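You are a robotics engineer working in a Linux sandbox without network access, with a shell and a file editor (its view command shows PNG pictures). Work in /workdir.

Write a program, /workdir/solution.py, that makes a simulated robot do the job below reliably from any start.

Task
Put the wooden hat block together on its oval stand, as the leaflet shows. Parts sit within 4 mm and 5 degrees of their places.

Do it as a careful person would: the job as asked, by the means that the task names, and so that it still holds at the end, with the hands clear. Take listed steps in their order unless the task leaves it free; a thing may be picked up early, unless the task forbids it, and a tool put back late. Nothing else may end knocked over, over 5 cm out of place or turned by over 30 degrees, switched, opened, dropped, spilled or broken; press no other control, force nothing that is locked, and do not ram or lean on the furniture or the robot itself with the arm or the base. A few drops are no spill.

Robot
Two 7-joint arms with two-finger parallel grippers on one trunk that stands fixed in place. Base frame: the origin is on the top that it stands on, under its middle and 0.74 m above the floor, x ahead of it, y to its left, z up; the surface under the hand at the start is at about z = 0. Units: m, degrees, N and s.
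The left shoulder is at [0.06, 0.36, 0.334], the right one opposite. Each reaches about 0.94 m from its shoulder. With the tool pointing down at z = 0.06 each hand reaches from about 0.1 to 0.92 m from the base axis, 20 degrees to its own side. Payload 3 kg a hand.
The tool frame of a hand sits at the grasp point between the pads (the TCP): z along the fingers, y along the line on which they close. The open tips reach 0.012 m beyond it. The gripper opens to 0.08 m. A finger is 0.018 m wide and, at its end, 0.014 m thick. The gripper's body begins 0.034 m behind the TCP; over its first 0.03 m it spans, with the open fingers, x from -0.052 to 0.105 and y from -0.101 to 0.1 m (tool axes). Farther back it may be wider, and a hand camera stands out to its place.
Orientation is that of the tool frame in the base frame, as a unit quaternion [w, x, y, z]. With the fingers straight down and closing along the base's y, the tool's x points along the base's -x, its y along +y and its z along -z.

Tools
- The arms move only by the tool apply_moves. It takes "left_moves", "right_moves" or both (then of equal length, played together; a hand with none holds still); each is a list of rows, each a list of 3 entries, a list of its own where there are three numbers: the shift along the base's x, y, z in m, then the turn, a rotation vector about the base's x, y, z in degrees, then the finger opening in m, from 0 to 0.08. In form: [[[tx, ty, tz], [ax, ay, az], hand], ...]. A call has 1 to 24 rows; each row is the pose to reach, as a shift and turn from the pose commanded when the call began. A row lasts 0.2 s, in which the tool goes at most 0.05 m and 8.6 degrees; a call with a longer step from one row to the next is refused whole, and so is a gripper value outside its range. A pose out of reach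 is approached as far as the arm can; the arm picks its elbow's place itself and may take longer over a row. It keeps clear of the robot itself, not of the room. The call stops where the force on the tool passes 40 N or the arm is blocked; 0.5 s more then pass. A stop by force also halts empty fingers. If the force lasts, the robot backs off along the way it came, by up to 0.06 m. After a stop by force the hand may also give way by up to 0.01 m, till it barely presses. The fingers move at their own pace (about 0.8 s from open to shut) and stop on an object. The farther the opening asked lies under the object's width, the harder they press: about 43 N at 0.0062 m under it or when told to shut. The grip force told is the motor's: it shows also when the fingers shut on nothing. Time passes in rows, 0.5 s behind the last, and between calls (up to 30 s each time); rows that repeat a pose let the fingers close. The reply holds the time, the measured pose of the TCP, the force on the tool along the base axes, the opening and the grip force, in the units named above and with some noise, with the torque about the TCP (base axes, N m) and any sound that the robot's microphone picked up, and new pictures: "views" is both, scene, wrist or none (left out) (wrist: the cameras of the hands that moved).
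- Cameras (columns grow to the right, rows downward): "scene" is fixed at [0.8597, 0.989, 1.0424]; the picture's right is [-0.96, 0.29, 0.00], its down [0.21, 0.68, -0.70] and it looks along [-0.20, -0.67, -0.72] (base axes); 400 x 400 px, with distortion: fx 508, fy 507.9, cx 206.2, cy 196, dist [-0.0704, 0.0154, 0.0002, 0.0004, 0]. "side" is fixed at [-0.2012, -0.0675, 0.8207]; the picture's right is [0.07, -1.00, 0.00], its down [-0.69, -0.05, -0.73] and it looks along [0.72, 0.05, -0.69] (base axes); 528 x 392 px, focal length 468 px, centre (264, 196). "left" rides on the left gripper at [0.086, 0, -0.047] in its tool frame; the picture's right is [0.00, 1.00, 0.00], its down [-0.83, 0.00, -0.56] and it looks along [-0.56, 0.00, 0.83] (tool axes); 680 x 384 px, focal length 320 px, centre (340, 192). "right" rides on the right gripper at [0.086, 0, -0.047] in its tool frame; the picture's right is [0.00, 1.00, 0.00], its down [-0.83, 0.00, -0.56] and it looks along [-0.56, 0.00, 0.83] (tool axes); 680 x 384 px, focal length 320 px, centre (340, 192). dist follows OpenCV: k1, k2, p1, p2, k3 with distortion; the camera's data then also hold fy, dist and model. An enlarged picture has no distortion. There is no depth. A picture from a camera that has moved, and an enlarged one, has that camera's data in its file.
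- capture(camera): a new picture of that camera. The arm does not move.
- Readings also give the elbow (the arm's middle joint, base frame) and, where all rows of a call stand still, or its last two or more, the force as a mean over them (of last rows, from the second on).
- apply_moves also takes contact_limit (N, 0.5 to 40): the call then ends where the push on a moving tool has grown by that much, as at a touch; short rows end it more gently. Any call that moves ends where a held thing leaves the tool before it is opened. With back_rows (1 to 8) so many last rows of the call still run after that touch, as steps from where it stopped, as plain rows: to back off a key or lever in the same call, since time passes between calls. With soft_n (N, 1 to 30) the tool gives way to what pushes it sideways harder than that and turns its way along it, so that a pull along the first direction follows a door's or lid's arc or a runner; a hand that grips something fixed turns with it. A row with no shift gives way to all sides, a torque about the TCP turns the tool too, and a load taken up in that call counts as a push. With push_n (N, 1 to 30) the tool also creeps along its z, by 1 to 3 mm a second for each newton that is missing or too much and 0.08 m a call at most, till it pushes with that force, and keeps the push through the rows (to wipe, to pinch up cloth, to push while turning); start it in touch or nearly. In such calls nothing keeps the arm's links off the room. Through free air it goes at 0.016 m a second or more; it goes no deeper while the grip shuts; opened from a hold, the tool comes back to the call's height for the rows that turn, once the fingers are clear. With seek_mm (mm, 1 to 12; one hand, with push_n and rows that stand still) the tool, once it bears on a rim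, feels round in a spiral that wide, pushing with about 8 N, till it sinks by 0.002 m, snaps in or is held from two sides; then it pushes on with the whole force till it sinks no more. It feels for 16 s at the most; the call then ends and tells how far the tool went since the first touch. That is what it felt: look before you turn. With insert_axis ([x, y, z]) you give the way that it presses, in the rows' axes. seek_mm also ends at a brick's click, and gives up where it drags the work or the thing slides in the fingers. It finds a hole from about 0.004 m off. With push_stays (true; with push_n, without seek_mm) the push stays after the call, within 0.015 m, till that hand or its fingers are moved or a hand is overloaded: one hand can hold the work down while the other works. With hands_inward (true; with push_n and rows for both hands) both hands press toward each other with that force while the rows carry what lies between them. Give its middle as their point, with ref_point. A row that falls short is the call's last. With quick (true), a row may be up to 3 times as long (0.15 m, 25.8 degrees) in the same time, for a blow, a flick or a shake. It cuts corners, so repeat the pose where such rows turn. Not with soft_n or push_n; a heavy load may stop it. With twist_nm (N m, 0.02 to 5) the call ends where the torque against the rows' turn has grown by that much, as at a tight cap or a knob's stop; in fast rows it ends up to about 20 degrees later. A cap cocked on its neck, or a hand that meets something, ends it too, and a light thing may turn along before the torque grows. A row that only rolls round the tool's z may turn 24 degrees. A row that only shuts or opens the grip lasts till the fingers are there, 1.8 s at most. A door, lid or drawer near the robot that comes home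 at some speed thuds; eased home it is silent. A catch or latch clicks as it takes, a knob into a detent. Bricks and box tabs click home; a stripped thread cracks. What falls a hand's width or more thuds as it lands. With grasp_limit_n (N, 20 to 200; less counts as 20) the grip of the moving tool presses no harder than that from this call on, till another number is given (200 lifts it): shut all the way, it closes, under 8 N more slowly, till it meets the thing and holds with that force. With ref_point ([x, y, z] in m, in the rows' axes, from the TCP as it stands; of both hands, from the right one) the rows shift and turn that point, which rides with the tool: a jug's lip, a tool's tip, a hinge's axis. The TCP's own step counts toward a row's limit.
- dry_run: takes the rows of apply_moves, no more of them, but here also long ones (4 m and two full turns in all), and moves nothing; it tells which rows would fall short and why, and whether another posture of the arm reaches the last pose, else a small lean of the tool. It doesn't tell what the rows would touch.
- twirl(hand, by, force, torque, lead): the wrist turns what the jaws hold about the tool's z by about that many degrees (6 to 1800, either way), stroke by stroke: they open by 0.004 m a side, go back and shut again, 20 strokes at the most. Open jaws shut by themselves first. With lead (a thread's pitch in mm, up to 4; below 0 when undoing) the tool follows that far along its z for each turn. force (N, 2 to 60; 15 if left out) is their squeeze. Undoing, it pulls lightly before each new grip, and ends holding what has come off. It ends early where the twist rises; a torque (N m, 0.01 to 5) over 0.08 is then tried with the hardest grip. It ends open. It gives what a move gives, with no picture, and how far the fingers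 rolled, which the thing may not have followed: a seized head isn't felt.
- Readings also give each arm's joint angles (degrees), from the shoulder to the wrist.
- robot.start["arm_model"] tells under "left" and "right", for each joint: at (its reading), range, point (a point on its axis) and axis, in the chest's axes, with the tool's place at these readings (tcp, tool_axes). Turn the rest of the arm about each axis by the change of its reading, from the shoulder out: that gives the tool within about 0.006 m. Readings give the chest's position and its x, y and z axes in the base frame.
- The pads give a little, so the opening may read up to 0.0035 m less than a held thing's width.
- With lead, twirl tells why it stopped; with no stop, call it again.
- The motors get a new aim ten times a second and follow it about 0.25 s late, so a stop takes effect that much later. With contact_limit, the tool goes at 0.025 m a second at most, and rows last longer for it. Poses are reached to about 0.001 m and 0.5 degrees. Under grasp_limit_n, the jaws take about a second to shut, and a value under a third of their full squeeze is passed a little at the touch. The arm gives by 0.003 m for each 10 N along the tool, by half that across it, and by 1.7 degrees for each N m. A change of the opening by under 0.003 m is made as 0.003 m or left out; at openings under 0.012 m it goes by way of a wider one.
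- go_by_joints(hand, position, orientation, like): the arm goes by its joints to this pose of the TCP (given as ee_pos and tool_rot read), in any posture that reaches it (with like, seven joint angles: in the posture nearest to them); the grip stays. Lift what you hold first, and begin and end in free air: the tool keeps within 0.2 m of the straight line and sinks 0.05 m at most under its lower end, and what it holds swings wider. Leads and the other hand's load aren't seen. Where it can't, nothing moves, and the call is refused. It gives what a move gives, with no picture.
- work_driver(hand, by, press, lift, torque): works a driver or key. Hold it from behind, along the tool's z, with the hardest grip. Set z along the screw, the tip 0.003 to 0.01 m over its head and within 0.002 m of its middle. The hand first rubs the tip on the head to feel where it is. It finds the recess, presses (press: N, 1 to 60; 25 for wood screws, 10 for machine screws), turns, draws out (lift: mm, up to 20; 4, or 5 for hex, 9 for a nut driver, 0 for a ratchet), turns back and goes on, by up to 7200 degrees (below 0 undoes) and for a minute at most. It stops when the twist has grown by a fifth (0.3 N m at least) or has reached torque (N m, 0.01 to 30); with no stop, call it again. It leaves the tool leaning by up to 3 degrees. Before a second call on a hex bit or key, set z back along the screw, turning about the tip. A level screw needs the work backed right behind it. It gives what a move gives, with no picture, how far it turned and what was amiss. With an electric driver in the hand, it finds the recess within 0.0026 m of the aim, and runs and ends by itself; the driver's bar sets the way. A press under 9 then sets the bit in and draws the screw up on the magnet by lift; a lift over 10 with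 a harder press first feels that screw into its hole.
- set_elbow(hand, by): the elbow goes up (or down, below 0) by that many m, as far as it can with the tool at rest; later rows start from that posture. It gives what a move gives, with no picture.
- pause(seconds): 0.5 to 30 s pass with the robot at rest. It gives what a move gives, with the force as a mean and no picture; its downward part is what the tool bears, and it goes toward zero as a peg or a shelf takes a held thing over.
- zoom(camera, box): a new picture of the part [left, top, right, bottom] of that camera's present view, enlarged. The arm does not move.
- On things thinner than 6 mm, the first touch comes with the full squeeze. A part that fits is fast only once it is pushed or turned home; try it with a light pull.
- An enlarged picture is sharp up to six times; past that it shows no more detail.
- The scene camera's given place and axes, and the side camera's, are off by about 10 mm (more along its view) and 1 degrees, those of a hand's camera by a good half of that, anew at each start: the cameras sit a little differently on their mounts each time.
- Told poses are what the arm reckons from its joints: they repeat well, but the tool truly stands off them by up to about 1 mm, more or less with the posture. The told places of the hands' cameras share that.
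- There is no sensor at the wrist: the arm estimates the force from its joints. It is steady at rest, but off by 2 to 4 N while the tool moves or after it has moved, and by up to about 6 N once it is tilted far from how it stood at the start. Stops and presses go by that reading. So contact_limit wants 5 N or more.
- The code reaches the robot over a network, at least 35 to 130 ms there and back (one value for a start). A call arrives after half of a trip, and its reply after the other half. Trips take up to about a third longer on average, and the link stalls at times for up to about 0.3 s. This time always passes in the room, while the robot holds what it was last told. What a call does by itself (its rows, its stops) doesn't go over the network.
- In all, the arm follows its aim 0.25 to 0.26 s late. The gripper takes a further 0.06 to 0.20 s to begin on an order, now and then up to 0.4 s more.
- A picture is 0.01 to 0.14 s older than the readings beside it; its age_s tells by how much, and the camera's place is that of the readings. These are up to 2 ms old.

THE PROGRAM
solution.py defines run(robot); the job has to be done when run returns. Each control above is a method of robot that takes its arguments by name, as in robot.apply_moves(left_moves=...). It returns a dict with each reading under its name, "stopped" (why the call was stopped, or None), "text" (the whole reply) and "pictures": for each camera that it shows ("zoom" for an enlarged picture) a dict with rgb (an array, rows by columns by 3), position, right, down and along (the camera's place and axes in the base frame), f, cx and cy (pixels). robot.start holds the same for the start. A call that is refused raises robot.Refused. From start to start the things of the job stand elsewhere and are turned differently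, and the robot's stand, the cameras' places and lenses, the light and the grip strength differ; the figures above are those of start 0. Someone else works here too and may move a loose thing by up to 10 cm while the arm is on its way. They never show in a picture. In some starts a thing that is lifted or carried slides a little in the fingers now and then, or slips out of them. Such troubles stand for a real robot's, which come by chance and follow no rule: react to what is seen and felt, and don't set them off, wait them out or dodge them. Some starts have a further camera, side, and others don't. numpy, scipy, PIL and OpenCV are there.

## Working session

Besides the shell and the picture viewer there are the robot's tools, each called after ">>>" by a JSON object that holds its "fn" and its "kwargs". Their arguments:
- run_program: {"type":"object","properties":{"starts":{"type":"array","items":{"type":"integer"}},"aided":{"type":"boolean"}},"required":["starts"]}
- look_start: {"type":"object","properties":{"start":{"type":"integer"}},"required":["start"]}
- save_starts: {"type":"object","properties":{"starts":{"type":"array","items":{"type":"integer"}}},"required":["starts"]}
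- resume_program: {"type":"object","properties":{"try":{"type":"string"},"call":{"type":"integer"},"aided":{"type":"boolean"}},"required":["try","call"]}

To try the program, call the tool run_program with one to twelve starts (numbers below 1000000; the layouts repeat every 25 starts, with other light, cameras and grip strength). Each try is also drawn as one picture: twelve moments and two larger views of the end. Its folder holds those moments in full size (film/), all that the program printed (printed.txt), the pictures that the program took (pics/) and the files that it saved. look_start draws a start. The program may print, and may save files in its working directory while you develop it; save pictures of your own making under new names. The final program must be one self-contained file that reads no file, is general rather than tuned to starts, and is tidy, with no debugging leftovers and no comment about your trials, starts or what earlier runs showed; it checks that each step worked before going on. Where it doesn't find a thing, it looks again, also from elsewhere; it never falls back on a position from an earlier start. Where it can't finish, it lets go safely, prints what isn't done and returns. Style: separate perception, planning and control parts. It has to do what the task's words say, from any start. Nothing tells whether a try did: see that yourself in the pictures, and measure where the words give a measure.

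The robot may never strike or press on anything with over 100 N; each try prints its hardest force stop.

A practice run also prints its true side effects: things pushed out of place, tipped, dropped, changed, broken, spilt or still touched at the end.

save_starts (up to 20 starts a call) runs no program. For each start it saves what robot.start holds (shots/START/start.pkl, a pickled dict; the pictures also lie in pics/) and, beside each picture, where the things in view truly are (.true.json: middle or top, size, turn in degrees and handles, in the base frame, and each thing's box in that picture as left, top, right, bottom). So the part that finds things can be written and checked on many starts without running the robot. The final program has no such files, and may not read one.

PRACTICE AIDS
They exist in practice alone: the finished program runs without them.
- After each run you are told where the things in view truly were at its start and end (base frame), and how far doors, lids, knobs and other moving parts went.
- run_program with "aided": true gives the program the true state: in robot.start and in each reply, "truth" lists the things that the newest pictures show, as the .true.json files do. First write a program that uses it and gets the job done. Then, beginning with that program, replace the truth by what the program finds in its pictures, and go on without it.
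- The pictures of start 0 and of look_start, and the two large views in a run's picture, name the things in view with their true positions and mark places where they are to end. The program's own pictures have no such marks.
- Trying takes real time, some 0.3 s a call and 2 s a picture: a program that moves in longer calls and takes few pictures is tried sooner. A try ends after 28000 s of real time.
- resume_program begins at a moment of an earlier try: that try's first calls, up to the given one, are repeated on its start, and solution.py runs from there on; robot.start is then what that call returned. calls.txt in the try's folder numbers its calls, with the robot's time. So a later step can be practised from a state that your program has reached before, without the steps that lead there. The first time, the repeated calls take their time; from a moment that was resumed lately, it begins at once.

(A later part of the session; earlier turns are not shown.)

View /workdir/dev/m118b.png

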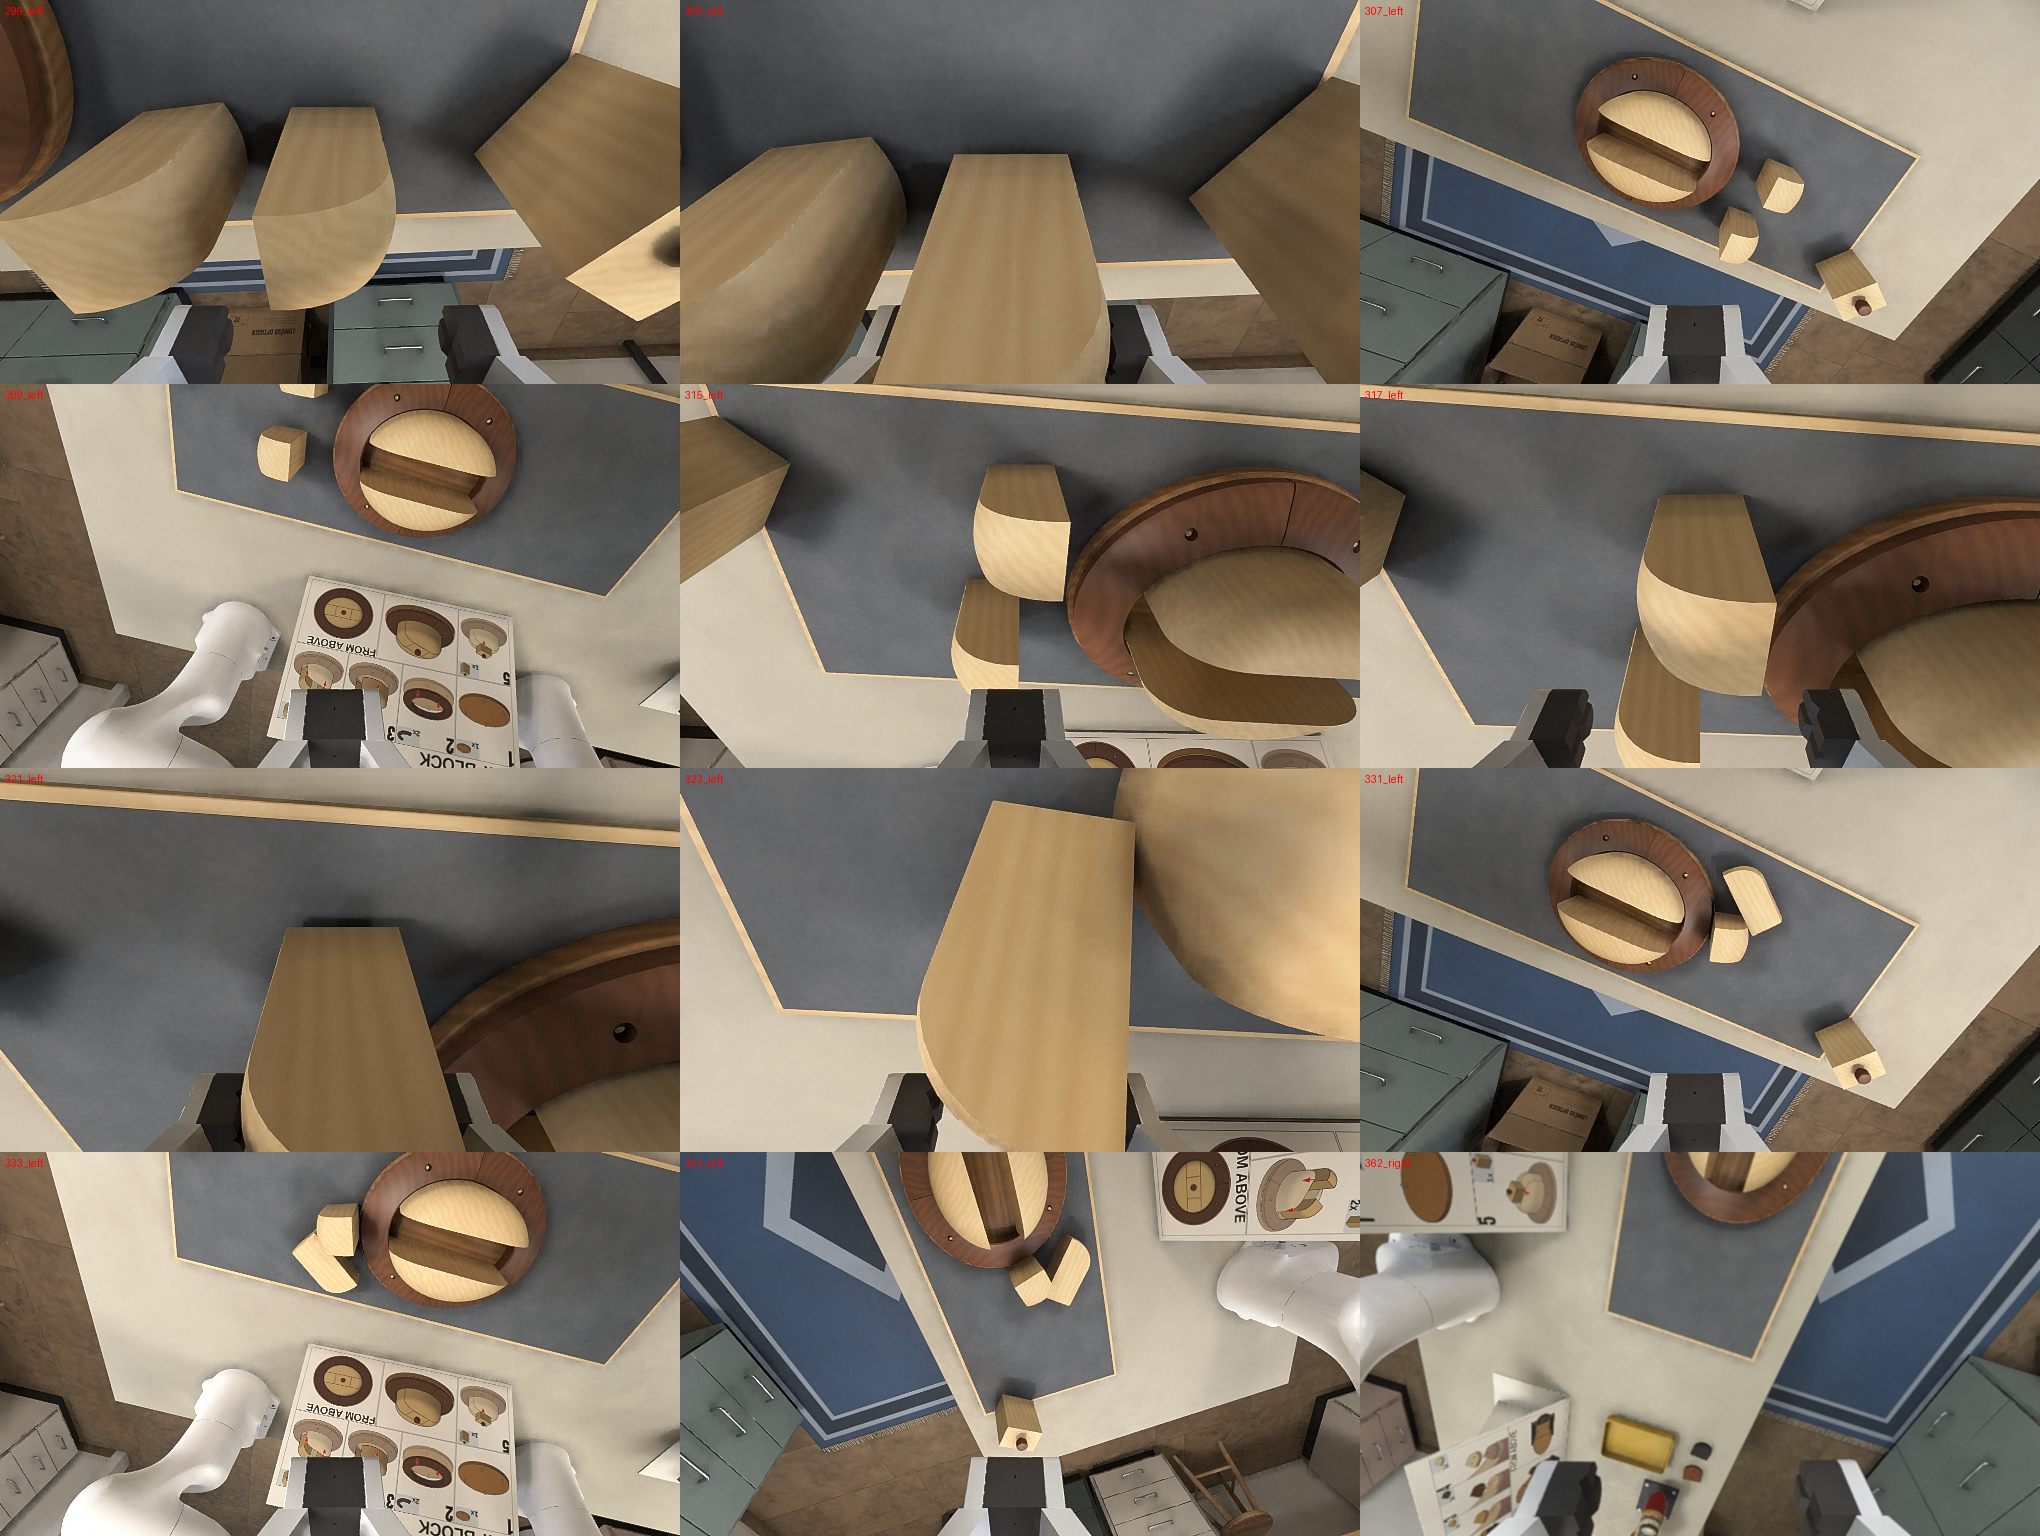

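```bash
cd /workdir/src; wc -l *; grep -n "^class \|^def \|    def " *.py | awk -F: '{print $1":"$2":"$3}' | cut -c1-110
```

```text
   149 a_geometry.py
   295 b_models.py
   190 c_perception.py
   386 c_search.py
   182 d_grasps.py
   505 d_planning.py
   296 d_righting.py
    86 e_control.py
   401 f_job.py
  2490 total
a_geometry.py:29:def unit(v)
a_geometry.py:34:def pose(position=(0, 0, 0), rotation=None)
a_geometry.py:42:def turn(axis, degrees)
a_geometry.py:46:def inverse(T)
a_geometry.py:50:def apply(T, points)
a_geometry.py:54:def shifted(T, shift)
a_geometry.py:58:def spun(T, centre, degrees, axis=Z)
a_geometry.py:63:def nudged(T, twist)
a_geometry.py:68:def twist_between(A, B)
a_geometry.py:73:def gap_between(A, B)
a_geometry.py:79:def between(A, B, share)
a_geometry.py:83:def angle_between(a, b)
a_geometry.py:87:def heading(v)
a_geometry.py:91:def box_corners(low, high)
a_geometry.py:95:def passes_within(eye, points, centre, radius)
a_geometry.py:102:class Solid
a_geometry.py:105:    def __init__(self, points)
a_geometry.py:113:    def distance(self, points)
a_geometry.py:117:    def _crossing(self, origins, rays, grow=0.0)
a_geometry.py:124:    def entry(self, points, direction)
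a_geometry.py:129:    def hides(self, eye, points, grow=0.0)
a_geometry.py:138:    def skin(self, spacing)
a_geometry.py:148:def thinned(points, spacing)
b_models.py:7:class Shape
b_models.py:13:    def __init__(self, name, lofts, marks=(), rings_per_solid=None, marks_only=False)
b_models.py:28:    def _measure(self)
b_models.py:35:    def _loft_edges(rings)
b_models.py:48:    def distance(self, points)
b_models.py:51:    def hides(self, eye, points, grow)
b_models.py:59:    def skin(self)
b_models.py:63:class Group(Shape)
b_models.py:66:    def __init__(self, members)
b_models.py:74:def arc(a, b, z, angles)
b_models.py:78:def oval(a, b, z, count)
b_models.py:82:def oblong(a, b, z)
b_models.py:86:def closed(ring)
b_models.py:106:def crown_levels()
b_models.py:113:def long_shape()
b_models.py:118:def short_shape()
b_models.py:124:def key_shape()
b_models.py:130:def brim_shape()
b_models.py:143:def stand_shape()
b_models.py:149:def board_shape()
b_models.py:159:def printed_ovals(scale=1.0)
b_models.py:163:def leaflet_shape()
b_models.py:180:def other(hand)
b_models.py:184:class Gripper
b_models.py:197:    def fingers(cls, opening)
b_models.py:201:    def points(cls, opening)
b_models.py:205:class Chain
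b_models.py:213:    def __init__(self, model, chest)
b_models.py:221:    def forward(self, q)
b_models.py:238:    def links(self, q)
b_models.py:249:    def balls(self, q)
b_models.py:255:    def clouds(self, q, opening)
b_models.py:261:    def follow(self, q, goals, rounds=12, ease=0.0)
b_models.py:278:    def postures(self, goals)
b_models.py:292:    def strain(self, q)
c_perception.py:7:def spread(shift, tilt, rise=None, spin=None)
c_perception.py:14:class Estimate
c_perception.py:21:class View
c_perception.py:24:    def __init__(self, picture, mount, robot_clouds)
c_perception.py:43:    def pose(self)
c_perception.py:46:    def blurred(self, pace)
c_perception.py:52:    def pixels(self, local)
c_perception.py:55:    def project(self, points)
c_perception.py:59:    def sample(image, pixels, how=cv2.INTER_LINEAR)
c_perception.py:63:    def shows(self, pixels)
c_perception.py:68:class Sighting
c_perception.py:79:    def misses(self)
c_perception.py:82:    def rates(self)
c_perception.py:92:    def hits(self)
c_perception.py:96:def edge_points(view, thing, others)
c_perception.py:119:def sight(view, thing, others, reach)
c_perception.py:147:def sight_all(views, things, others, reach)
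c_perception.py:151:def adjust(estimates, information, views, things, others, reaches)
c_perception.py:172:def support(views, thing, others)
c_search.py:7:def tints(view)
c_search.py:13:def table_tint(views)
c_search.py:22:def colour_masks(view, table)
c_search.py:34:class Volume
c_search.py:41:    def __init__(self, views)
c_search.py:46:    def seen_through(self, view, image)
c_search.py:57:    def evidence(self, colour, known=())
c_search.py:72:    def table_top(self)
c_search.py:81:    def table(self)
c_search.py:86:    def index(self, points)
c_search.py:90:class Pattern
c_search.py:96:    def __init__(self, shape, colour, downs=(-Z,), twins=(0,), yaws=range(0, 360, 10), points=N
c_search.py:104:    def _filling(shape)
c_search.py:109:    def _matches(self, volume, evidence, rest)
c_search.py:117:        def mean(T, points)
c_search.py:128:    def proposals(self, volume, evidence, floors, thorough)
c_search.py:143:def frame_points(a, b)
c_search.py:161:class Effort
c_search.py:168:class Scene
c_search.py:190:    def __init__(self)
c_search.py:199:    def found(self)
c_search.py:202:    def missing(self)
c_search.py:205:    def assume(self, thing, T, doubt, flat=False)
c_search.py:211:    def adopt(self, thing, guess)
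c_search.py:214:    def loosen(self, thing, doubt)
c_search.py:217:    def lose(self, thing)
c_search.py:220:    def was_on_side(self, side)
c_search.py:226:    def in_hand(T, grasp, freedom=1)
c_search.py:234:    def correct(self, views, reaches, learn=True)
c_search.py:246:    def track(self, views, hold=None, only_held=False)
c_search.py:260:    def _refit(self, views, thing, share)
c_search.py:273:    def _refit_held(self, views, hold, share)
c_search.py:288:    def search(self, views, hints=())
c_search.py:307:    def _search_near(self, views, reaches, hints=())
c_search.py:313:    def search_block(self, views, load)
c_search.py:333:    def _candidates(self, volume, patterns, effort)
c_search.py:342:    def _fitted(self, views, guess, doubt, reaches)
c_search.py:346:    def _guesses(self, views, shape, T, reaches)
c_search.py:348:        def flat_on(floor, start)
c_search.py:361:    def _levelled(self, shape, T)
c_search.py:367:    def _merit(self, views, guess)
c_search.py:376:    def _accept_best(self, views, guesses, needed)
d_grasps.py:8:class Grasp
d_grasps.py:15:    def entering(self)
d_grasps.py:19:    def leaving(self)
d_grasps.py:23:    def points(self)
d_grasps.py:27:def grasps_on(shape, point, closing, width, leans, give, cost=0.0, up=Z)
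d_grasps.py:39:def lying_grasps(shape)
d_grasps.py:47:def brim_grasps()
d_grasps.py:55:def long_grasps()
d_grasps.py:59:def short_grasps()
d_grasps.py:69:def key_grasps()
d_grasps.py:84:class Hold
d_grasps.py:92:    def slide_since(self, grasp)
d_grasps.py:99:class Goal
d_grasps.py:106:class Assembly
d_grasps.py:117:    def __init__(self, scene)
d_grasps.py:123:    def misfit(self, part, seat)
d_grasps.py:127:    def seat_of(self, part)
d_grasps.py:137:    def confirm(self)
d_grasps.py:141:    def is_upset(self)
d_grasps.py:144:    def loose(self)
d_grasps.py:147:    def movable(self)
d_grasps.py:154:    def due(self)
d_grasps.py:159:    def free_seats(self, shape)
d_grasps.py:163:    def vacancies(self)
d_grasps.py:171:    def frame(self, shape)
d_grasps.py:178:    def way(self, goal)
d_planning.py:10:class Room
d_planning.py:15:    def __init__(self, things, solids=())
d_planning.py:19:    def clearance(self, clouds, radii=0.0)
d_planning.py:33:    def clearance_at(self, poses, points)
d_planning.py:38:    def hides(self, eye, points)
d_planning.py:45:def viewpoint(eye, target, facing)
d_planning.py:52:def mirrored(hand, point)
d_planning.py:56:def survey_poses(hand, again=False)
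d_planning.py:67:def in_steps(poses, length=0.02, degrees=10.0)
d_planning.py:77:def in_legs(poses, most_steps=15)
d_planning.py:87:class Router
d_planning.py:94:    def __init__(self, body, scene)
d_planning.py:99:    def room(self, hand, without=(), other_at_home=False)
d_planning.py:107:    def clearance(self, hand, q, room)
d_planning.py:112:    def route(self, hand, goal)
d_planning.py:132:    def watching(self, hand, points)
d_planning.py:149:class Load
d_planning.py:154:    def __init__(self, hold, room)
d_planning.py:159:    def bottom(self, tool)
d_planning.py:162:    def at_height(self, tool, height)
d_planning.py:165:    def clearance(self, path)
d_planning.py:168:    def level_paths(self, start, end)
d_planning.py:185:class Relief
d_planning.py:191:    def __init__(self, points, gap)
d_planning.py:197:    def _index(self, points)
d_planning.py:200:    def lifts(self, places, cloud)
d_planning.py:209:def cheapest_way(axes, costs, steps, start, goal)
d_planning.py:228:class LowRoad
d_planning.py:238:    def __init__(self, planner, hold, load, level)
d_planning.py:259:    def _lifts(self, gap)
d_planning.py:263:    def _harm(self, table)
d_planning.py:270:    def _effort(self, planner, hand, tool)
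d_planning.py:276:    def _cell(self, stage, tool, height)
d_planning.py:280:    def paths(self, goal_height)
d_planning.py:296:class Transfer
d_planning.py:304:class Planner
d_planning.py:316:    def __init__(self, router, assembly)
d_planning.py:320:    def approach(self, tool)
d_planning.py:329:    def crowding(self, room, tool, grasp, way=())
d_planning.py:337:    def is_free(self, goal, part, without=())
d_planning.py:342:    def board_points(self, margin)
d_planning.py:346:    def spots(self, part, allowed=None, as_it_lies=False, enough_space=0.145)
d_planning.py:369:    def _stands_clear(part, T, room)
d_planning.py:374:    def carry(self, hand, q, start, hold, goal, room, most_strain=MOST_STRAIN)
d_planning.py:387:    def strain_along(chain, q, poses, room)
d_planning.py:398:    def reach_costs(self, hand, tools, room)
d_planning.py:406:    def picks(self, shape, T, room)
d_planning.py:415:    def _options(self, part, goals, without)
d_planning.py:427:    def _checked_cost(self, transfer, room, limit)
d_planning.py:442:    def best_transfer(self, parts, goals_of, without=())
d_planning.py:456:    def seats(self, part)
d_planning.py:459:    def next_transfer(self)
d_planning.py:475:    def next_clearing(self)
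d_planning.py:481:        def far_spots(part)
d_planning.py:487:    def delivery(self, hold, goals)
d_planning.py:504:    def has_room(room, way, grasp)
d_righting.py:9:class Push
d_righting.py:19:    def tips_up(self)
d_righting.py:24:class Stroke
d_righting.py:33:class Resting
d_righting.py:46:    def __init__(self, shape, rest, height, spots)
d_righting.py:53:    def _touching(self, T, ahead)
d_righting.py:61:    def _fingertip(self, T, ahead)
d_righting.py:68:    def touches(self)
d_righting.py:78:    def push(self, spot, motion, touches=None, beyond=OVERRUN)
d_righting.py:85:class Lying(Resting)
d_righting.py:94:    def __init__(self, up, height, gyration)
d_righting.py:100:    def slides(self)
d_righting.py:112:    def tipping(self)
d_righting.py:115:    def _arc(self, first)
d_righting.py:127:    def arcs(self)
d_righting.py:130:    def tip_up(self, motion)
d_righting.py:136:class Pusher
d_righting.py:141:    def __init__(self, planner, part, resting)
d_righting.py:147:    def _on_board(self, points)
d_righting.py:151:    def _has_way(self, start, push)
d_righting.py:161:    def _stroke(self, start, push)
d_righting.py:181:class Nudger(Pusher)
d_righting.py:187:    def __init__(self, planner, part)
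d_righting.py:193:    def can_push(part)
d_righting.py:196:    def next_stroke(self)
d_righting.py:205:    def _awkwardness(self, stroke)
d_righting.py:215:class Righter(Pusher)
d_righting.py:221:    def __init__(self, planner, part)
d_righting.py:228:    def is_lying(part)
d_righting.py:231:    def _settled(self, T)
d_righting.py:234:    def _dockings(self, start)
d_righting.py:249:    def _berths(self, edge, half)
d_righting.py:256:    def _to_go(T, berths)
d_righting.py:260:    def _cell(T)
d_righting.py:263:    def next_stroke(self)
d_righting.py:273:    def _first_stroke(self, berths)
d_righting.py:277:        def branch(start, pushes_so_far, first)
e_control.py:7:class Setback(Exception)
e_control.py:11:class Refusal(Setback)
e_control.py:15:class Body
e_control.py:20:    def __init__(self, robot)
e_control.py:26:    def call(self, control, **arguments)
e_control.py:34:    def tool(self, hand)
e_control.py:38:    def joints(self, hand)
e_control.py:41:    def width(self, hand)
e_control.py:44:    def force(self, hand)
e_control.py:47:    def clouds(self, hand)
e_control.py:50:    def move(self, hand, poses, step=0.03, **options)
e_control.py:61:    def set_opening(self, hand, opening)
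e_control.py:65:    def picture(self, hand, of=None)
e_control.py:75:    def swing(self, hand, q)
f_job.py:7:class Stuck(Exception)
f_job.py:11:class Job
f_job.py:31:    def __init__(self, robot)
f_job.py:37:    def work(self)
f_job.py:53:    def take_step(self)
f_job.py:69:    def travel(self, hand, q)
f_job.py:76:    def send_home(self, hand)
f_job.py:82:    def move(self, hand, poses, **options)
f_job.py:94:    def move_freely(self, hand, poses, **options)
f_job.py:98:    def withdraw(self)
f_job.py:110:    def view(self, hand, of=None)
f_job.py:114:    def track(self, views, only_held=False)
f_job.py:125:    def look(self, views)
f_job.py:129:    def tour(self, hand, again)
f_job.py:135:    def survey(self)
f_job.py:156:    def inspect(self)
f_job.py:168:    def block_points(self)
f_job.py:171:    def watch(self, hand, points)
f_job.py:176:    def fetch(self, transfer)
f_job.py:200:    def checked_pick(self, transfer, planned)
f_job.py:209:    def check_unmoved(self, hand, part, planned)
f_job.py:217:    def next_push(self, pusher, parts)
f_job.py:223:    def push(self, part, stroke)
f_job.py:242:    def tip_up(self, hand, part, arc, ahead)
f_job.py:269:    def deliver(self)
f_job.py:291:        def look()
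f_job.py:301:    def carry(self, path)
f_job.py:312:    def bring(self, tool, touch)
f_job.py:318:    def align(self, goal, look)
f_job.py:332:    def lower(self, goal, look)
f_job.py:352:    def ease_down(self, height)
f_job.py:362:    def put_down(self)
f_job.py:373:    def release(self, T)
f_job.py:380:    def finish(self)
f_job.py:392:def run(robot)
```

```bash
cd /workdir/src; cat f_job.py e_control.py
```

```text
# ======================================================================================
# Control: the job
# ======================================================================================

class Stuck(Exception):
    """There is no way to go on."""


class Job:
    """Fetches and seats one part after the other, and looks after every step."""

    MAX_ROUNDS = 90
    TRIES_PER_GOAL = 3
    TOUCH = 9.0
    BUMP = 12.0
    SHOVE = 15.0
    # The squeeze on a piece as it is tipped up: light while it would shove the board.
    SQUEEZES = np.interp(Lying.TIPPINGS, (15, 45), (8, 11))
    GIVE = 0.0002
    # The brim's holes have to slide over the pegs' tips, and the key between the crown pieces.
    PRESS = {BRIM: 24.0, LONG: TOUCH, SHORT: TOUCH, KEY: 16.0}
    ON_PEGS = PEG_TOP - STAND_TOP - 0.005
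    SHORT_OF_UPRIGHT = 0.004
    # After a slide in the fingers of this much the path is planned anew; after that much the part is gripped anew.
    SMALL_SLIDE, BIG_SLIDE = 0.006, 0.012
    # Where else a part is tried, in its own frame, when it lands on something instead of going in.
    FEELERS = [(0, 0), (0, 0), (0, 0.0007), (0, -0.0007), (0.001, 0.0014), (-0.001, -0.0014), (0.0015, 0), (-0.0015, 0)]

    def __init__(self, robot):
        self.body, self.scene = Body(robot), Scene()
        self.assembly, self.router = Assembly(self.scene), Router(self.body, self.scene)
        self.planner = Planner(self.router, self.assembly)
        self.hold = self.goal = None

    def work(self):
        for _ in range(self.MAX_ROUNDS):
            try:
                if self.scene.missing() or self.assembly.is_upset():
                    self.survey()
                if not self.hold and not self.assembly.loose():
                    self.inspect()
                    if not self.assembly.loose():
                        return
                    continue
                self.take_step()
            except Setback as setback:
                print(f"Setback: {setback}")
                self.withdraw()
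        raise Stuck("too many setbacks")

    def take_step(self):
        if self.hold:
            self.deliver()
        elif transfer := self.planner.next_transfer():
            self.fetch(transfer)
        elif push := self.next_push(Righter, filter(Righter.is_lying, self.scene.parts)):
            self.push(*push)
        elif transfer := self.planner.next_clearing():
            self.fetch(transfer)
        elif push := self.next_push(Nudger, filter(Nudger.can_push, self.assembly.due())):
            self.push(*push)
        else:
            raise Stuck(f"there is no way to take hold of the {self.assembly.due()[0].shape.name}")

    # Moving

    def travel(self, hand, q):
        """Takes an empty hand to a posture; tells whether there was a route."""
        if np.abs(q - self.body.joints(hand)).max() < 5:
            return True
        route = self.router.route(hand, q)
        return route is not None and all(self.body.swing(hand, posture) for posture in route)

    def send_home(self, hand):
        """Takes an empty hand out of the way; where the other arm hems it in, that one goes first if it can."""
        homes = self.router.homes
        if not self.travel(hand, homes[hand]) and not self.hold and self.travel(other(hand), homes[other(hand)]):
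            self.travel(hand, homes[hand])

    def move(self, hand, poses, **options):
        """Moves a hand, and the belief about what it holds; tells why it stopped early, if it did."""
        stopped = self.body.move(hand, poses, **options)
        if self.hold and self.hold.hand == hand:
            part = self.hold.part
            part.pose = self.body.tool(hand) @ inverse(self.hold.grasp)
            if self.body.width(hand) < self.hold.planned.width - 0.012:
                self.hold = None
                self.scene.lose(part)
                raise Setback(f"the {part.shape.name} slipped out of the fingers")
        return stopped

    def move_freely(self, hand, poses, **options):
        if stopped := self.move(hand, poses, **options):
            raise Setback(f"the {hand} hand met something: {stopped}")

    def withdraw(self):
        """Takes each hand that is down among the things straight up; a held part only a little."""
        for hand in HANDS:
            tool, holds = self.body.tool(hand), self.hold and self.hold.hand == hand
            try:
                if tool[2, 3] < Planner.HOVER_HEIGHT:
                    self.move(hand, [shifted(tool, 0.02 * Z)] if holds else self.planner.approach(tool)[::-1])
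            except Setback as setback:
                print(f"Setback: {setback}")

    # Looking

    def view(self, hand, of=None):
        picture = self.body.picture(hand, of)
        return View(picture, self.scene.mounts[hand], self.body.clouds("left") + self.body.clouds("right"))

    def track(self, views, only_held=False):
        """Updates the scene from the views, along with how the held part sits in the fingers."""
        found, hold = self.scene.found(), self.hold
        if hold:
            T = self.body.tool(hold.hand) @ inverse(hold.grasp)
            self.scene.assume(hold.part, T, Scene.in_hand(T, hold.grasp))
        self.scene.track(views, hold, only_held)
        if hold:
            hold.grasp = inverse(hold.part.pose) @ self.body.tool(hold.hand)
        return [thing for thing in found if thing.pose is None]

    def look(self, views):
        if gone := self.track(views):
            raise Setback(f"the {gone[0].shape.name} is no longer where it was")

    def tour(self, hand, again):
        postures, reached = self.body.chains[hand].postures(survey_poses(hand, again))
        views = [self.view(hand) for q in postures[reached] if self.travel(hand, q)]
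        self.send_home(hand)
        return views

    def survey(self):
        """Searches for the missing things from high up: where last seen, then everywhere, then from other places."""
        hands = [other(self.hold.hand)] if self.hold else HANDS
        for hand in hands:
            self.send_home(hand)
        near = [hand for hand in hands if self.scene.was_on_side(mirrored(hand, Y))]
        rounds = [(near, False), ([hand for hand in hands if hand not in near], False), (hands, True)]
        views, upset = [], self.assembly.is_upset()
        for group, again in (each for each in rounds if each[0]):
            views += [view for hand in group for view in self.tour(hand, again)]
            upset = upset and not self.scene.search_block(views, self.assembly.confirmed)
            if self.scene.found():
                self.track(views)
            self.scene.search(views, self.assembly.vacancies())
            if not self.scene.missing():
                break
        self.assembly.confirm()
        due = self.assembly.due()
        if self.scene.stand.pose is None or not self.hold and due and all(part.pose is None for part in due):
            raise Stuck("can't find the " + ", ".join(thing.shape.name for thing in self.scene.missing()))

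    def inspect(self):
        """Looks the finished block over from both sides."""
        views = []
        for hand in HANDS:
            self.send_home(hand)
        for hand in HANDS:
            points = self.block_points()
            if self.watch(hand, points):
                views.append(self.view(hand, points))
            self.send_home(hand)
        self.look(views)

    def block_points(self):
        return apply(self.scene.stand.pose, np.vstack([oval(0.135, 0.12, 0.02, 16), oval(0.08, 0.06, 0.13, 12)]))

    def watch(self, hand, points):
        return any(self.travel(hand, q) for q in self.router.watching(hand, points)[:6])

    # Fetching

    def fetch(self, transfer):
        hand, part, grasp = transfer.hand, transfer.part, transfer.grasp
        self.send_home(other(hand))
        self.planner.grudges[hand, grasp] += 0.5
        if not self.travel(hand, transfer.posture):
            raise Setback(f"the {hand} arm has no route to the {part.shape.name}")
        self.body.openings[hand] = grasp.entering
        planned = part.pose
        pick = self.checked_pick(transfer, planned)
        self.move_freely(hand, [self.planner.approach(pick)[1]], contact_limit=self.BUMP)
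        pick = self.checked_pick(transfer, planned)
        self.move_freely(hand, [self.planner.approach(pick)[1], pick], contact_limit=self.BUMP)
        self.body.set_opening(hand, 0.0)
        if not -0.007 < self.body.width(hand) - grasp.width < 0.004:
            self.body.set_opening(hand, grasp.entering)
            self.scene.lose(part)
            raise Setback(f"the fingers didn't close well on the {part.shape.name}")
        self.planner.grudges[hand, grasp] -= 0.5
        self.planner.grudges[part] += 1
        self.assembly.confirmed.pop(part, None)
        self.hold, self.goal = Hold(hand, part, grasp.pose, grasp), transfer.goal
        self.move_freely(hand, [shifted(self.body.tool(hand), 0.012 * Z)], step=0.006)
        self.look([self.view(hand)])

    def checked_pick(self, transfer, planned):
        """The tool's pose for the grasp after a fresh look, provided that things still lie as when it was planned."""
        hand, part, grasp = transfer.hand, transfer.part, transfer.grasp
        self.check_unmoved(hand, part, planned)
        pick = part.pose @ grasp.pose
        if not self.planner.has_room(self.router.room(hand, (part,)), [*self.planner.approach(pick), pick], grasp):
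            raise Setback(f"things round the {part.shape.name} have moved")
        return pick

    def check_unmoved(self, hand, part, planned):
        self.look([self.view(hand)])
        distance, angle = gap_between(planned, part.pose)
        if distance > 0.01 or angle > 8:
            raise Setback(f"the {part.shape.name} has moved")

    # Pushing what the jaws can't take

    def next_push(self, pusher, parts):
        for part in parts if self.scene.board.pose is not None else []:
            if stroke := pusher(self.planner, part).next_stroke():
                return part, stroke
        return None

    def push(self, part, stroke):
        """Makes the stroke; where that leaves the part has then to be seen."""
        hand, (run_up, *tools) = stroke.hand, stroke.tools
        self.send_home(other(hand))
        if not self.travel(hand, stroke.posture):
            raise Setback(f"the {hand} arm has no route to the {part.shape.name}")
        self.check_unmoved(hand, part, part.pose)
        self.body.set_opening(hand, 0.0)
        self.move_freely(hand, [self.planner.approach(run_up)[1], run_up], contact_limit=self.BUMP)
        self.move(hand, tools, step=0.005, contact_limit=self.TOUCH if len(stroke.arc) else self.SHOVE)
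        self.scene.assume(part, stroke.result, Scene.ANYHOW)
        if len(stroke.arc):
            self.tip_up(hand, part, stroke.arc, unit((tools[-1] - tools[-2])[:3, 3]))
        else:
            self.move(hand, [self.body.tool(hand) @ inverse(tools[0]) @ run_up])
        self.move_freely(hand, self.planner.approach(self.body.tool(hand))[::-1], step=0.015)
        self.body.set_opening(hand, FULL_OPENING)
        self.scene.lose(part)

    def tip_up(self, hand, part, arc, ahead):
        """Takes the crown up and over from where the piece was felt to bear on the edge.

        The last bit goes by sight: let go beyond upright, the piece would rock back over the edge.
        """
        along = np.cross(Z, ahead)
        axes = [np.array([along, turn(along, angle)[:3, :3] @ ahead]) for angle in Lying.TIPPINGS]
        steps = [0, 0, *range(len(arc))]
        for i, j in zip(steps, steps[1:]):
            offset = axes[i] @ (self.body.tool(hand) - arc[i])[:3, 3]
            offset += self.GIVE * (axes[i] @ self.body.force(hand) + (0, self.SQUEEZES[j]))
            if np.abs(offset).max() > 0.018 or self.move(hand, [shifted(arc[j], offset @ axes[j])], step=0.006):
                return
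        points = apply(part.pose, box_corners(LONG.low - 0.02, LONG.high + 0.02))
        watched = self.watch(other(hand), points)
        for _ in range(3):
            self.track([self.view(hand)] + ([self.view(other(hand), points)] if watched else []))
            if part.pose is None or part.flat:
                break
            beyond = ahead @ part.pose[:3, 2] * CROWN_TOP + self.SHORT_OF_UPRIGHT
            if not 0.002 < abs(beyond) < 0.03:
                break
            self.move(hand, [shifted(self.body.tool(hand), -beyond * ahead)], step=0.003)
        self.move(hand, [shifted(self.body.tool(hand), 0.01 * Z)], step=0.002)

    # Delivering

    def deliver(self):
        """Takes the held part to its goal; if that fails or it has slid, to a free spot; at worst, sets it down."""
        hand, part = self.hold.hand, self.hold.part
        self.send_home(other(hand))
        self.hold.tries += 1
        goals = []
        if self.hold.slide_since(self.hold.planned.pose) > self.BIG_SLIDE:
            self.planner.grudges[hand, self.hold.planned] += 0.3
        elif self.goal and self.hold.tries <= self.TRIES_PER_GOAL:
            goals = [self.goal] + (self.planner.seats(part) if self.goal.on_stand else [])
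        goal, path = self.planner.delivery(self.hold, goals + self.planner.spots(part, enough_space=0.07))
        if goal is None or self.hold.tries > 2 * self.TRIES_PER_GOAL:
            self.planner.grudges[hand, self.hold.planned] += 2
            self.put_down()
            raise Setback(f"the {part.shape.name} can't be taken anywhere as it is held")
        self.goal = goal
        self.carry(path)
        box = box_corners(part.shape.low, part.shape.high)
        points = np.vstack([apply(part.pose, box), apply(self.assembly.way(goal)[-1], box)])
        points = np.vstack([points, self.block_points()]) if goal.on_stand else points
        watched = self.watch(other(hand), points)

        def look():
            self.look([self.view(hand)] + ([self.view(other(hand), points)] if watched else []))

        self.lower(goal, look)
        self.release(part.pose if goal.on_stand else goal.pose)
        look()
        self.assembly.confirm()
        if goal.on_stand and not self.assembly.seat_of(part):
            raise Setback(f"the {part.shape.name} isn't in its seat")

    def carry(self, path):
        """Follows the path, and looks between its legs whether the part still sits in the fingers as it did."""
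        hold, grasp = self.hold, self.hold.grasp
        *legs, last = in_legs([self.body.tool(hold.hand), *path])
        for leg in legs:
            self.move_freely(hold.hand, leg)
            self.track([self.view(hold.hand)], only_held=True)
            if hold.slide_since(grasp) > self.SMALL_SLIDE:
                raise Setback(f"the {hold.part.shape.name} slid in the fingers")
        self.move_freely(hold.hand, last)

    def bring(self, tool, touch):
        """Takes the holding hand to a pose, or till it touches something; tells how far above that it then is."""
        hand = self.hold.hand
        self.move(hand, [tool], contact_limit=touch)
        return self.body.tool(hand)[2, 3] - tool[2, 3]

    def align(self, goal, look):
        """Brings the held part over its goal, till a look shows that it is there."""
        hold = self.hold
        for attempt in range(5):
            look()
            hover = self.assembly.way(goal)[0] @ hold.grasp
            distance, angle = gap_between(hold.part.pose, hover @ inverse(hold.grasp))
            if attempt and distance < 0.002 and angle < 1 or not goal.on_stand and distance < 0.005 and angle < 3:
                return
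            level = shifted(hover, max(self.body.tool(hold.hand)[2, 3] - hover[2, 3], 0) * Z)
            self.move_freely(hold.hand, [level, hover], contact_limit=self.BUMP)
        self.goal = None
        raise Setback(f"the {hold.part.shape.name} won't stay over its place")

    def lower(self, goal, look):
        """Sets the held part down in its goal; where it lands on something, lifts it and tries again."""
        hand, shape = self.hold.hand, goal.shape
        slack, press = (0.003, self.PRESS[shape]) if goal.on_stand else (0.006, self.TOUCH)
        for feeler in self.FEELERS:
            self.align(goal, look)
            shift = self.assembly.way(goal)[-1][:3, :2] @ feeler
            hover, *steps, end = shifted(self.assembly.way(goal) @ self.hold.grasp, shift)
            self.bring(hover, self.BUMP)
            went_in = all(self.bring(T, press) < slack for T in steps)
            if went_in and self.bring(shifted(end, -slack * Z), self.TOUCH) < 2.2 * slack:
                return
            if goal.on_stand and shape is BRIM and self.body.tool(hand)[2, 3] - end[2, 3] < self.ON_PEGS:
                return self.ease_down(end[2, 3])
            tool = self.body.tool(hand)
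            self.move(hand, [shifted(tool, (hover[2, 3] - tool[2, 3]) * Z)], step=0.01)
        self.goal = None
        self.assembly.confirmed.clear()
        raise Setback(f"the {shape.name} won't go in")

    def ease_down(self, height):
        """Frees a brim half that binds on its pegs by gripping it anew; pulling it would lift the stand."""
        hand = self.hold.hand
        for _ in range(3):
            self.body.set_opening(hand, self.hold.planned.leaving)
            self.body.set_opening(hand, 0.0)
            tool = self.body.tool(hand)
            if self.bring(shifted(tool, (height - tool[2, 3]) * Z), self.PRESS[BRIM]) < 0.002:
                return

    def put_down(self):
        """Lowers the held part till it rests on whatever is under it, and lets go. A touch in free air is doubted."""
        hand, part = self.hold.hand, self.hold.part
        load = Load(self.hold, self.router.room(hand, (part,)))
        for _ in range(3):
            self.bring(load.at_height(self.body.tool(hand), -0.01), self.TOUCH)
            if load.clearance([self.body.tool(hand)]) < 0.01:
                break
        self.release(part.pose)
        self.scene.lose(part)

    def release(self, T):
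        """Lets go of the part, which is then expected at T, and backs away."""
        hold, self.hold = self.hold, None
        self.scene.assume(hold.part, T, Scene.RELEASED)
        self.body.set_opening(hold.hand, hold.planned.leaving)
        self.move_freely(hold.hand, self.planner.approach(self.body.tool(hold.hand))[::-1], step=0.015)

    def finish(self):
        """Leaves both hands empty and clear of the things."""
        try:
            if self.hold:
                self.put_down()
            for hand in HANDS:
                self.send_home(hand)
        except Setback as setback:
            print(f"Setback: {setback}")
            self.withdraw()


def run(robot):
    job = Job(robot)
    try:
        job.work()
        outcome = "The hat block is put together."
    except Stuck as reason:
        outcome = f"Not done: {reason}. Not in place: " + ", ".join(part.shape.name for part in job.assembly.loose())
    finally:
        job.finish()
    print(outcome)


# ======================================================================================
# Control: the robot's readings and moves
# ======================================================================================

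class Setback(Exception):
    """A step didn't work; the job goes on from a fresh look."""


class Refusal(Setback):
    """The robot didn't take on a call, and nothing has moved."""


class Body:
    """The robot, with poses in place of its rows and readings."""

    ROWS_PER_CALL = 20

    def __init__(self, robot):
        self.robot, self.state = robot, robot.start
        chest = pose(self.state["chest position"], np.array(self.state["chest axes"]).T)
        self.chains = {hand: Chain(self.state["arm_model"][hand], chest) for hand in HANDS}
        self.openings = dict.fromkeys(HANDS, FULL_OPENING)

    def call(self, control, **arguments):
        try:
            reply = getattr(self.robot, control)(**arguments)
        except self.robot.Refused as refusal:
            raise Refusal(f"{control} was refused: {refusal}")
        self.state = {**self.state, **reply}
        return reply

    def tool(self, hand):
        w, x, y, z = self.state[hand + "_tool_rot"]
        return pose(self.state[hand + "_ee_pos"], Rotation.from_quat([x, y, z, w]).as_matrix())

    def joints(self, hand):
        return np.array(self.state[hand + "_joint angles"])

    def width(self, hand):
        return self.state[hand + "_width"]

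    def force(self, hand):
        return np.array(self.state[hand + "_wrist_force"])

    def clouds(self, hand):
        return self.chains[hand].clouds(self.joints(hand), self.width(hand))

    def move(self, hand, poses, step=0.03, **options):
        """Takes the tool through the poses in straight lines; tells why it stopped early, if it did."""
        path = [self.tool(hand)] + in_steps([self.tool(hand), *poses], step, 250 * step)
        for first in range(0, len(path) - 1, self.ROWS_PER_CALL):
            twists = [twist_between(path[first], T) for T in path[first + 1:first + 1 + self.ROWS_PER_CALL]]
            rows = [[t[:3].tolist(), np.degrees(t[3:]).tolist(), self.openings[hand]] for t in twists]
            stopped = self.call("apply_moves", **{hand + "_moves": rows}, **options)["stopped"]
            if stopped:
                return stopped
        return None

    def set_opening(self, hand, opening):
        self.openings[hand] = opening
        self.call("apply_moves", **{hand + "_moves": [[[0, 0, 0], [0, 0, 0], opening]] * 3})

    def picture(self, hand, of=None):
        """A new picture of the hand's camera; enlarged to show the given points, if there are any."""
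        if of is None:
            return self.call("capture", camera=hand)["pictures"][hand]
        lens = self.robot.start["pictures"][hand]
        size, local = np.array(lens["rgb"].shape[1::-1]), apply(inverse(self.tool(hand) @ CAMERA_ON_TOOL), of)
        pixels = local[:, :2] / local[:, 2:] * lens["f"] + [lens["cx"], lens["cy"]]
        box = np.clip([pixels.min(0) - 8, pixels.max(0) + 8], 0, size)
        return self.call("zoom", camera=hand, box=np.int32(box).ravel().tolist())["pictures"]["zoom"]

    def swing(self, hand, q):
        """Takes the arm to a posture by its joints; tells whether the robot took that on."""
        T = self.chains[hand].forward(q)[2][0]
        x, y, z, w = Rotation.from_matrix(T[:3, :3]).as_quat()
        try:
            stopped = self.call("go_by_joints", hand=hand, position=T[:3, 3].tolist(), orientation=[w, x, y, z],
                                like=q.tolist())["stopped"]
        except Refusal:
            return False
        if stopped or gap_between(self.tool(hand), T)[0] > 0.02:
            raise Setback(f"the {hand} arm didn't arrive: {stopped}")
        return True
```

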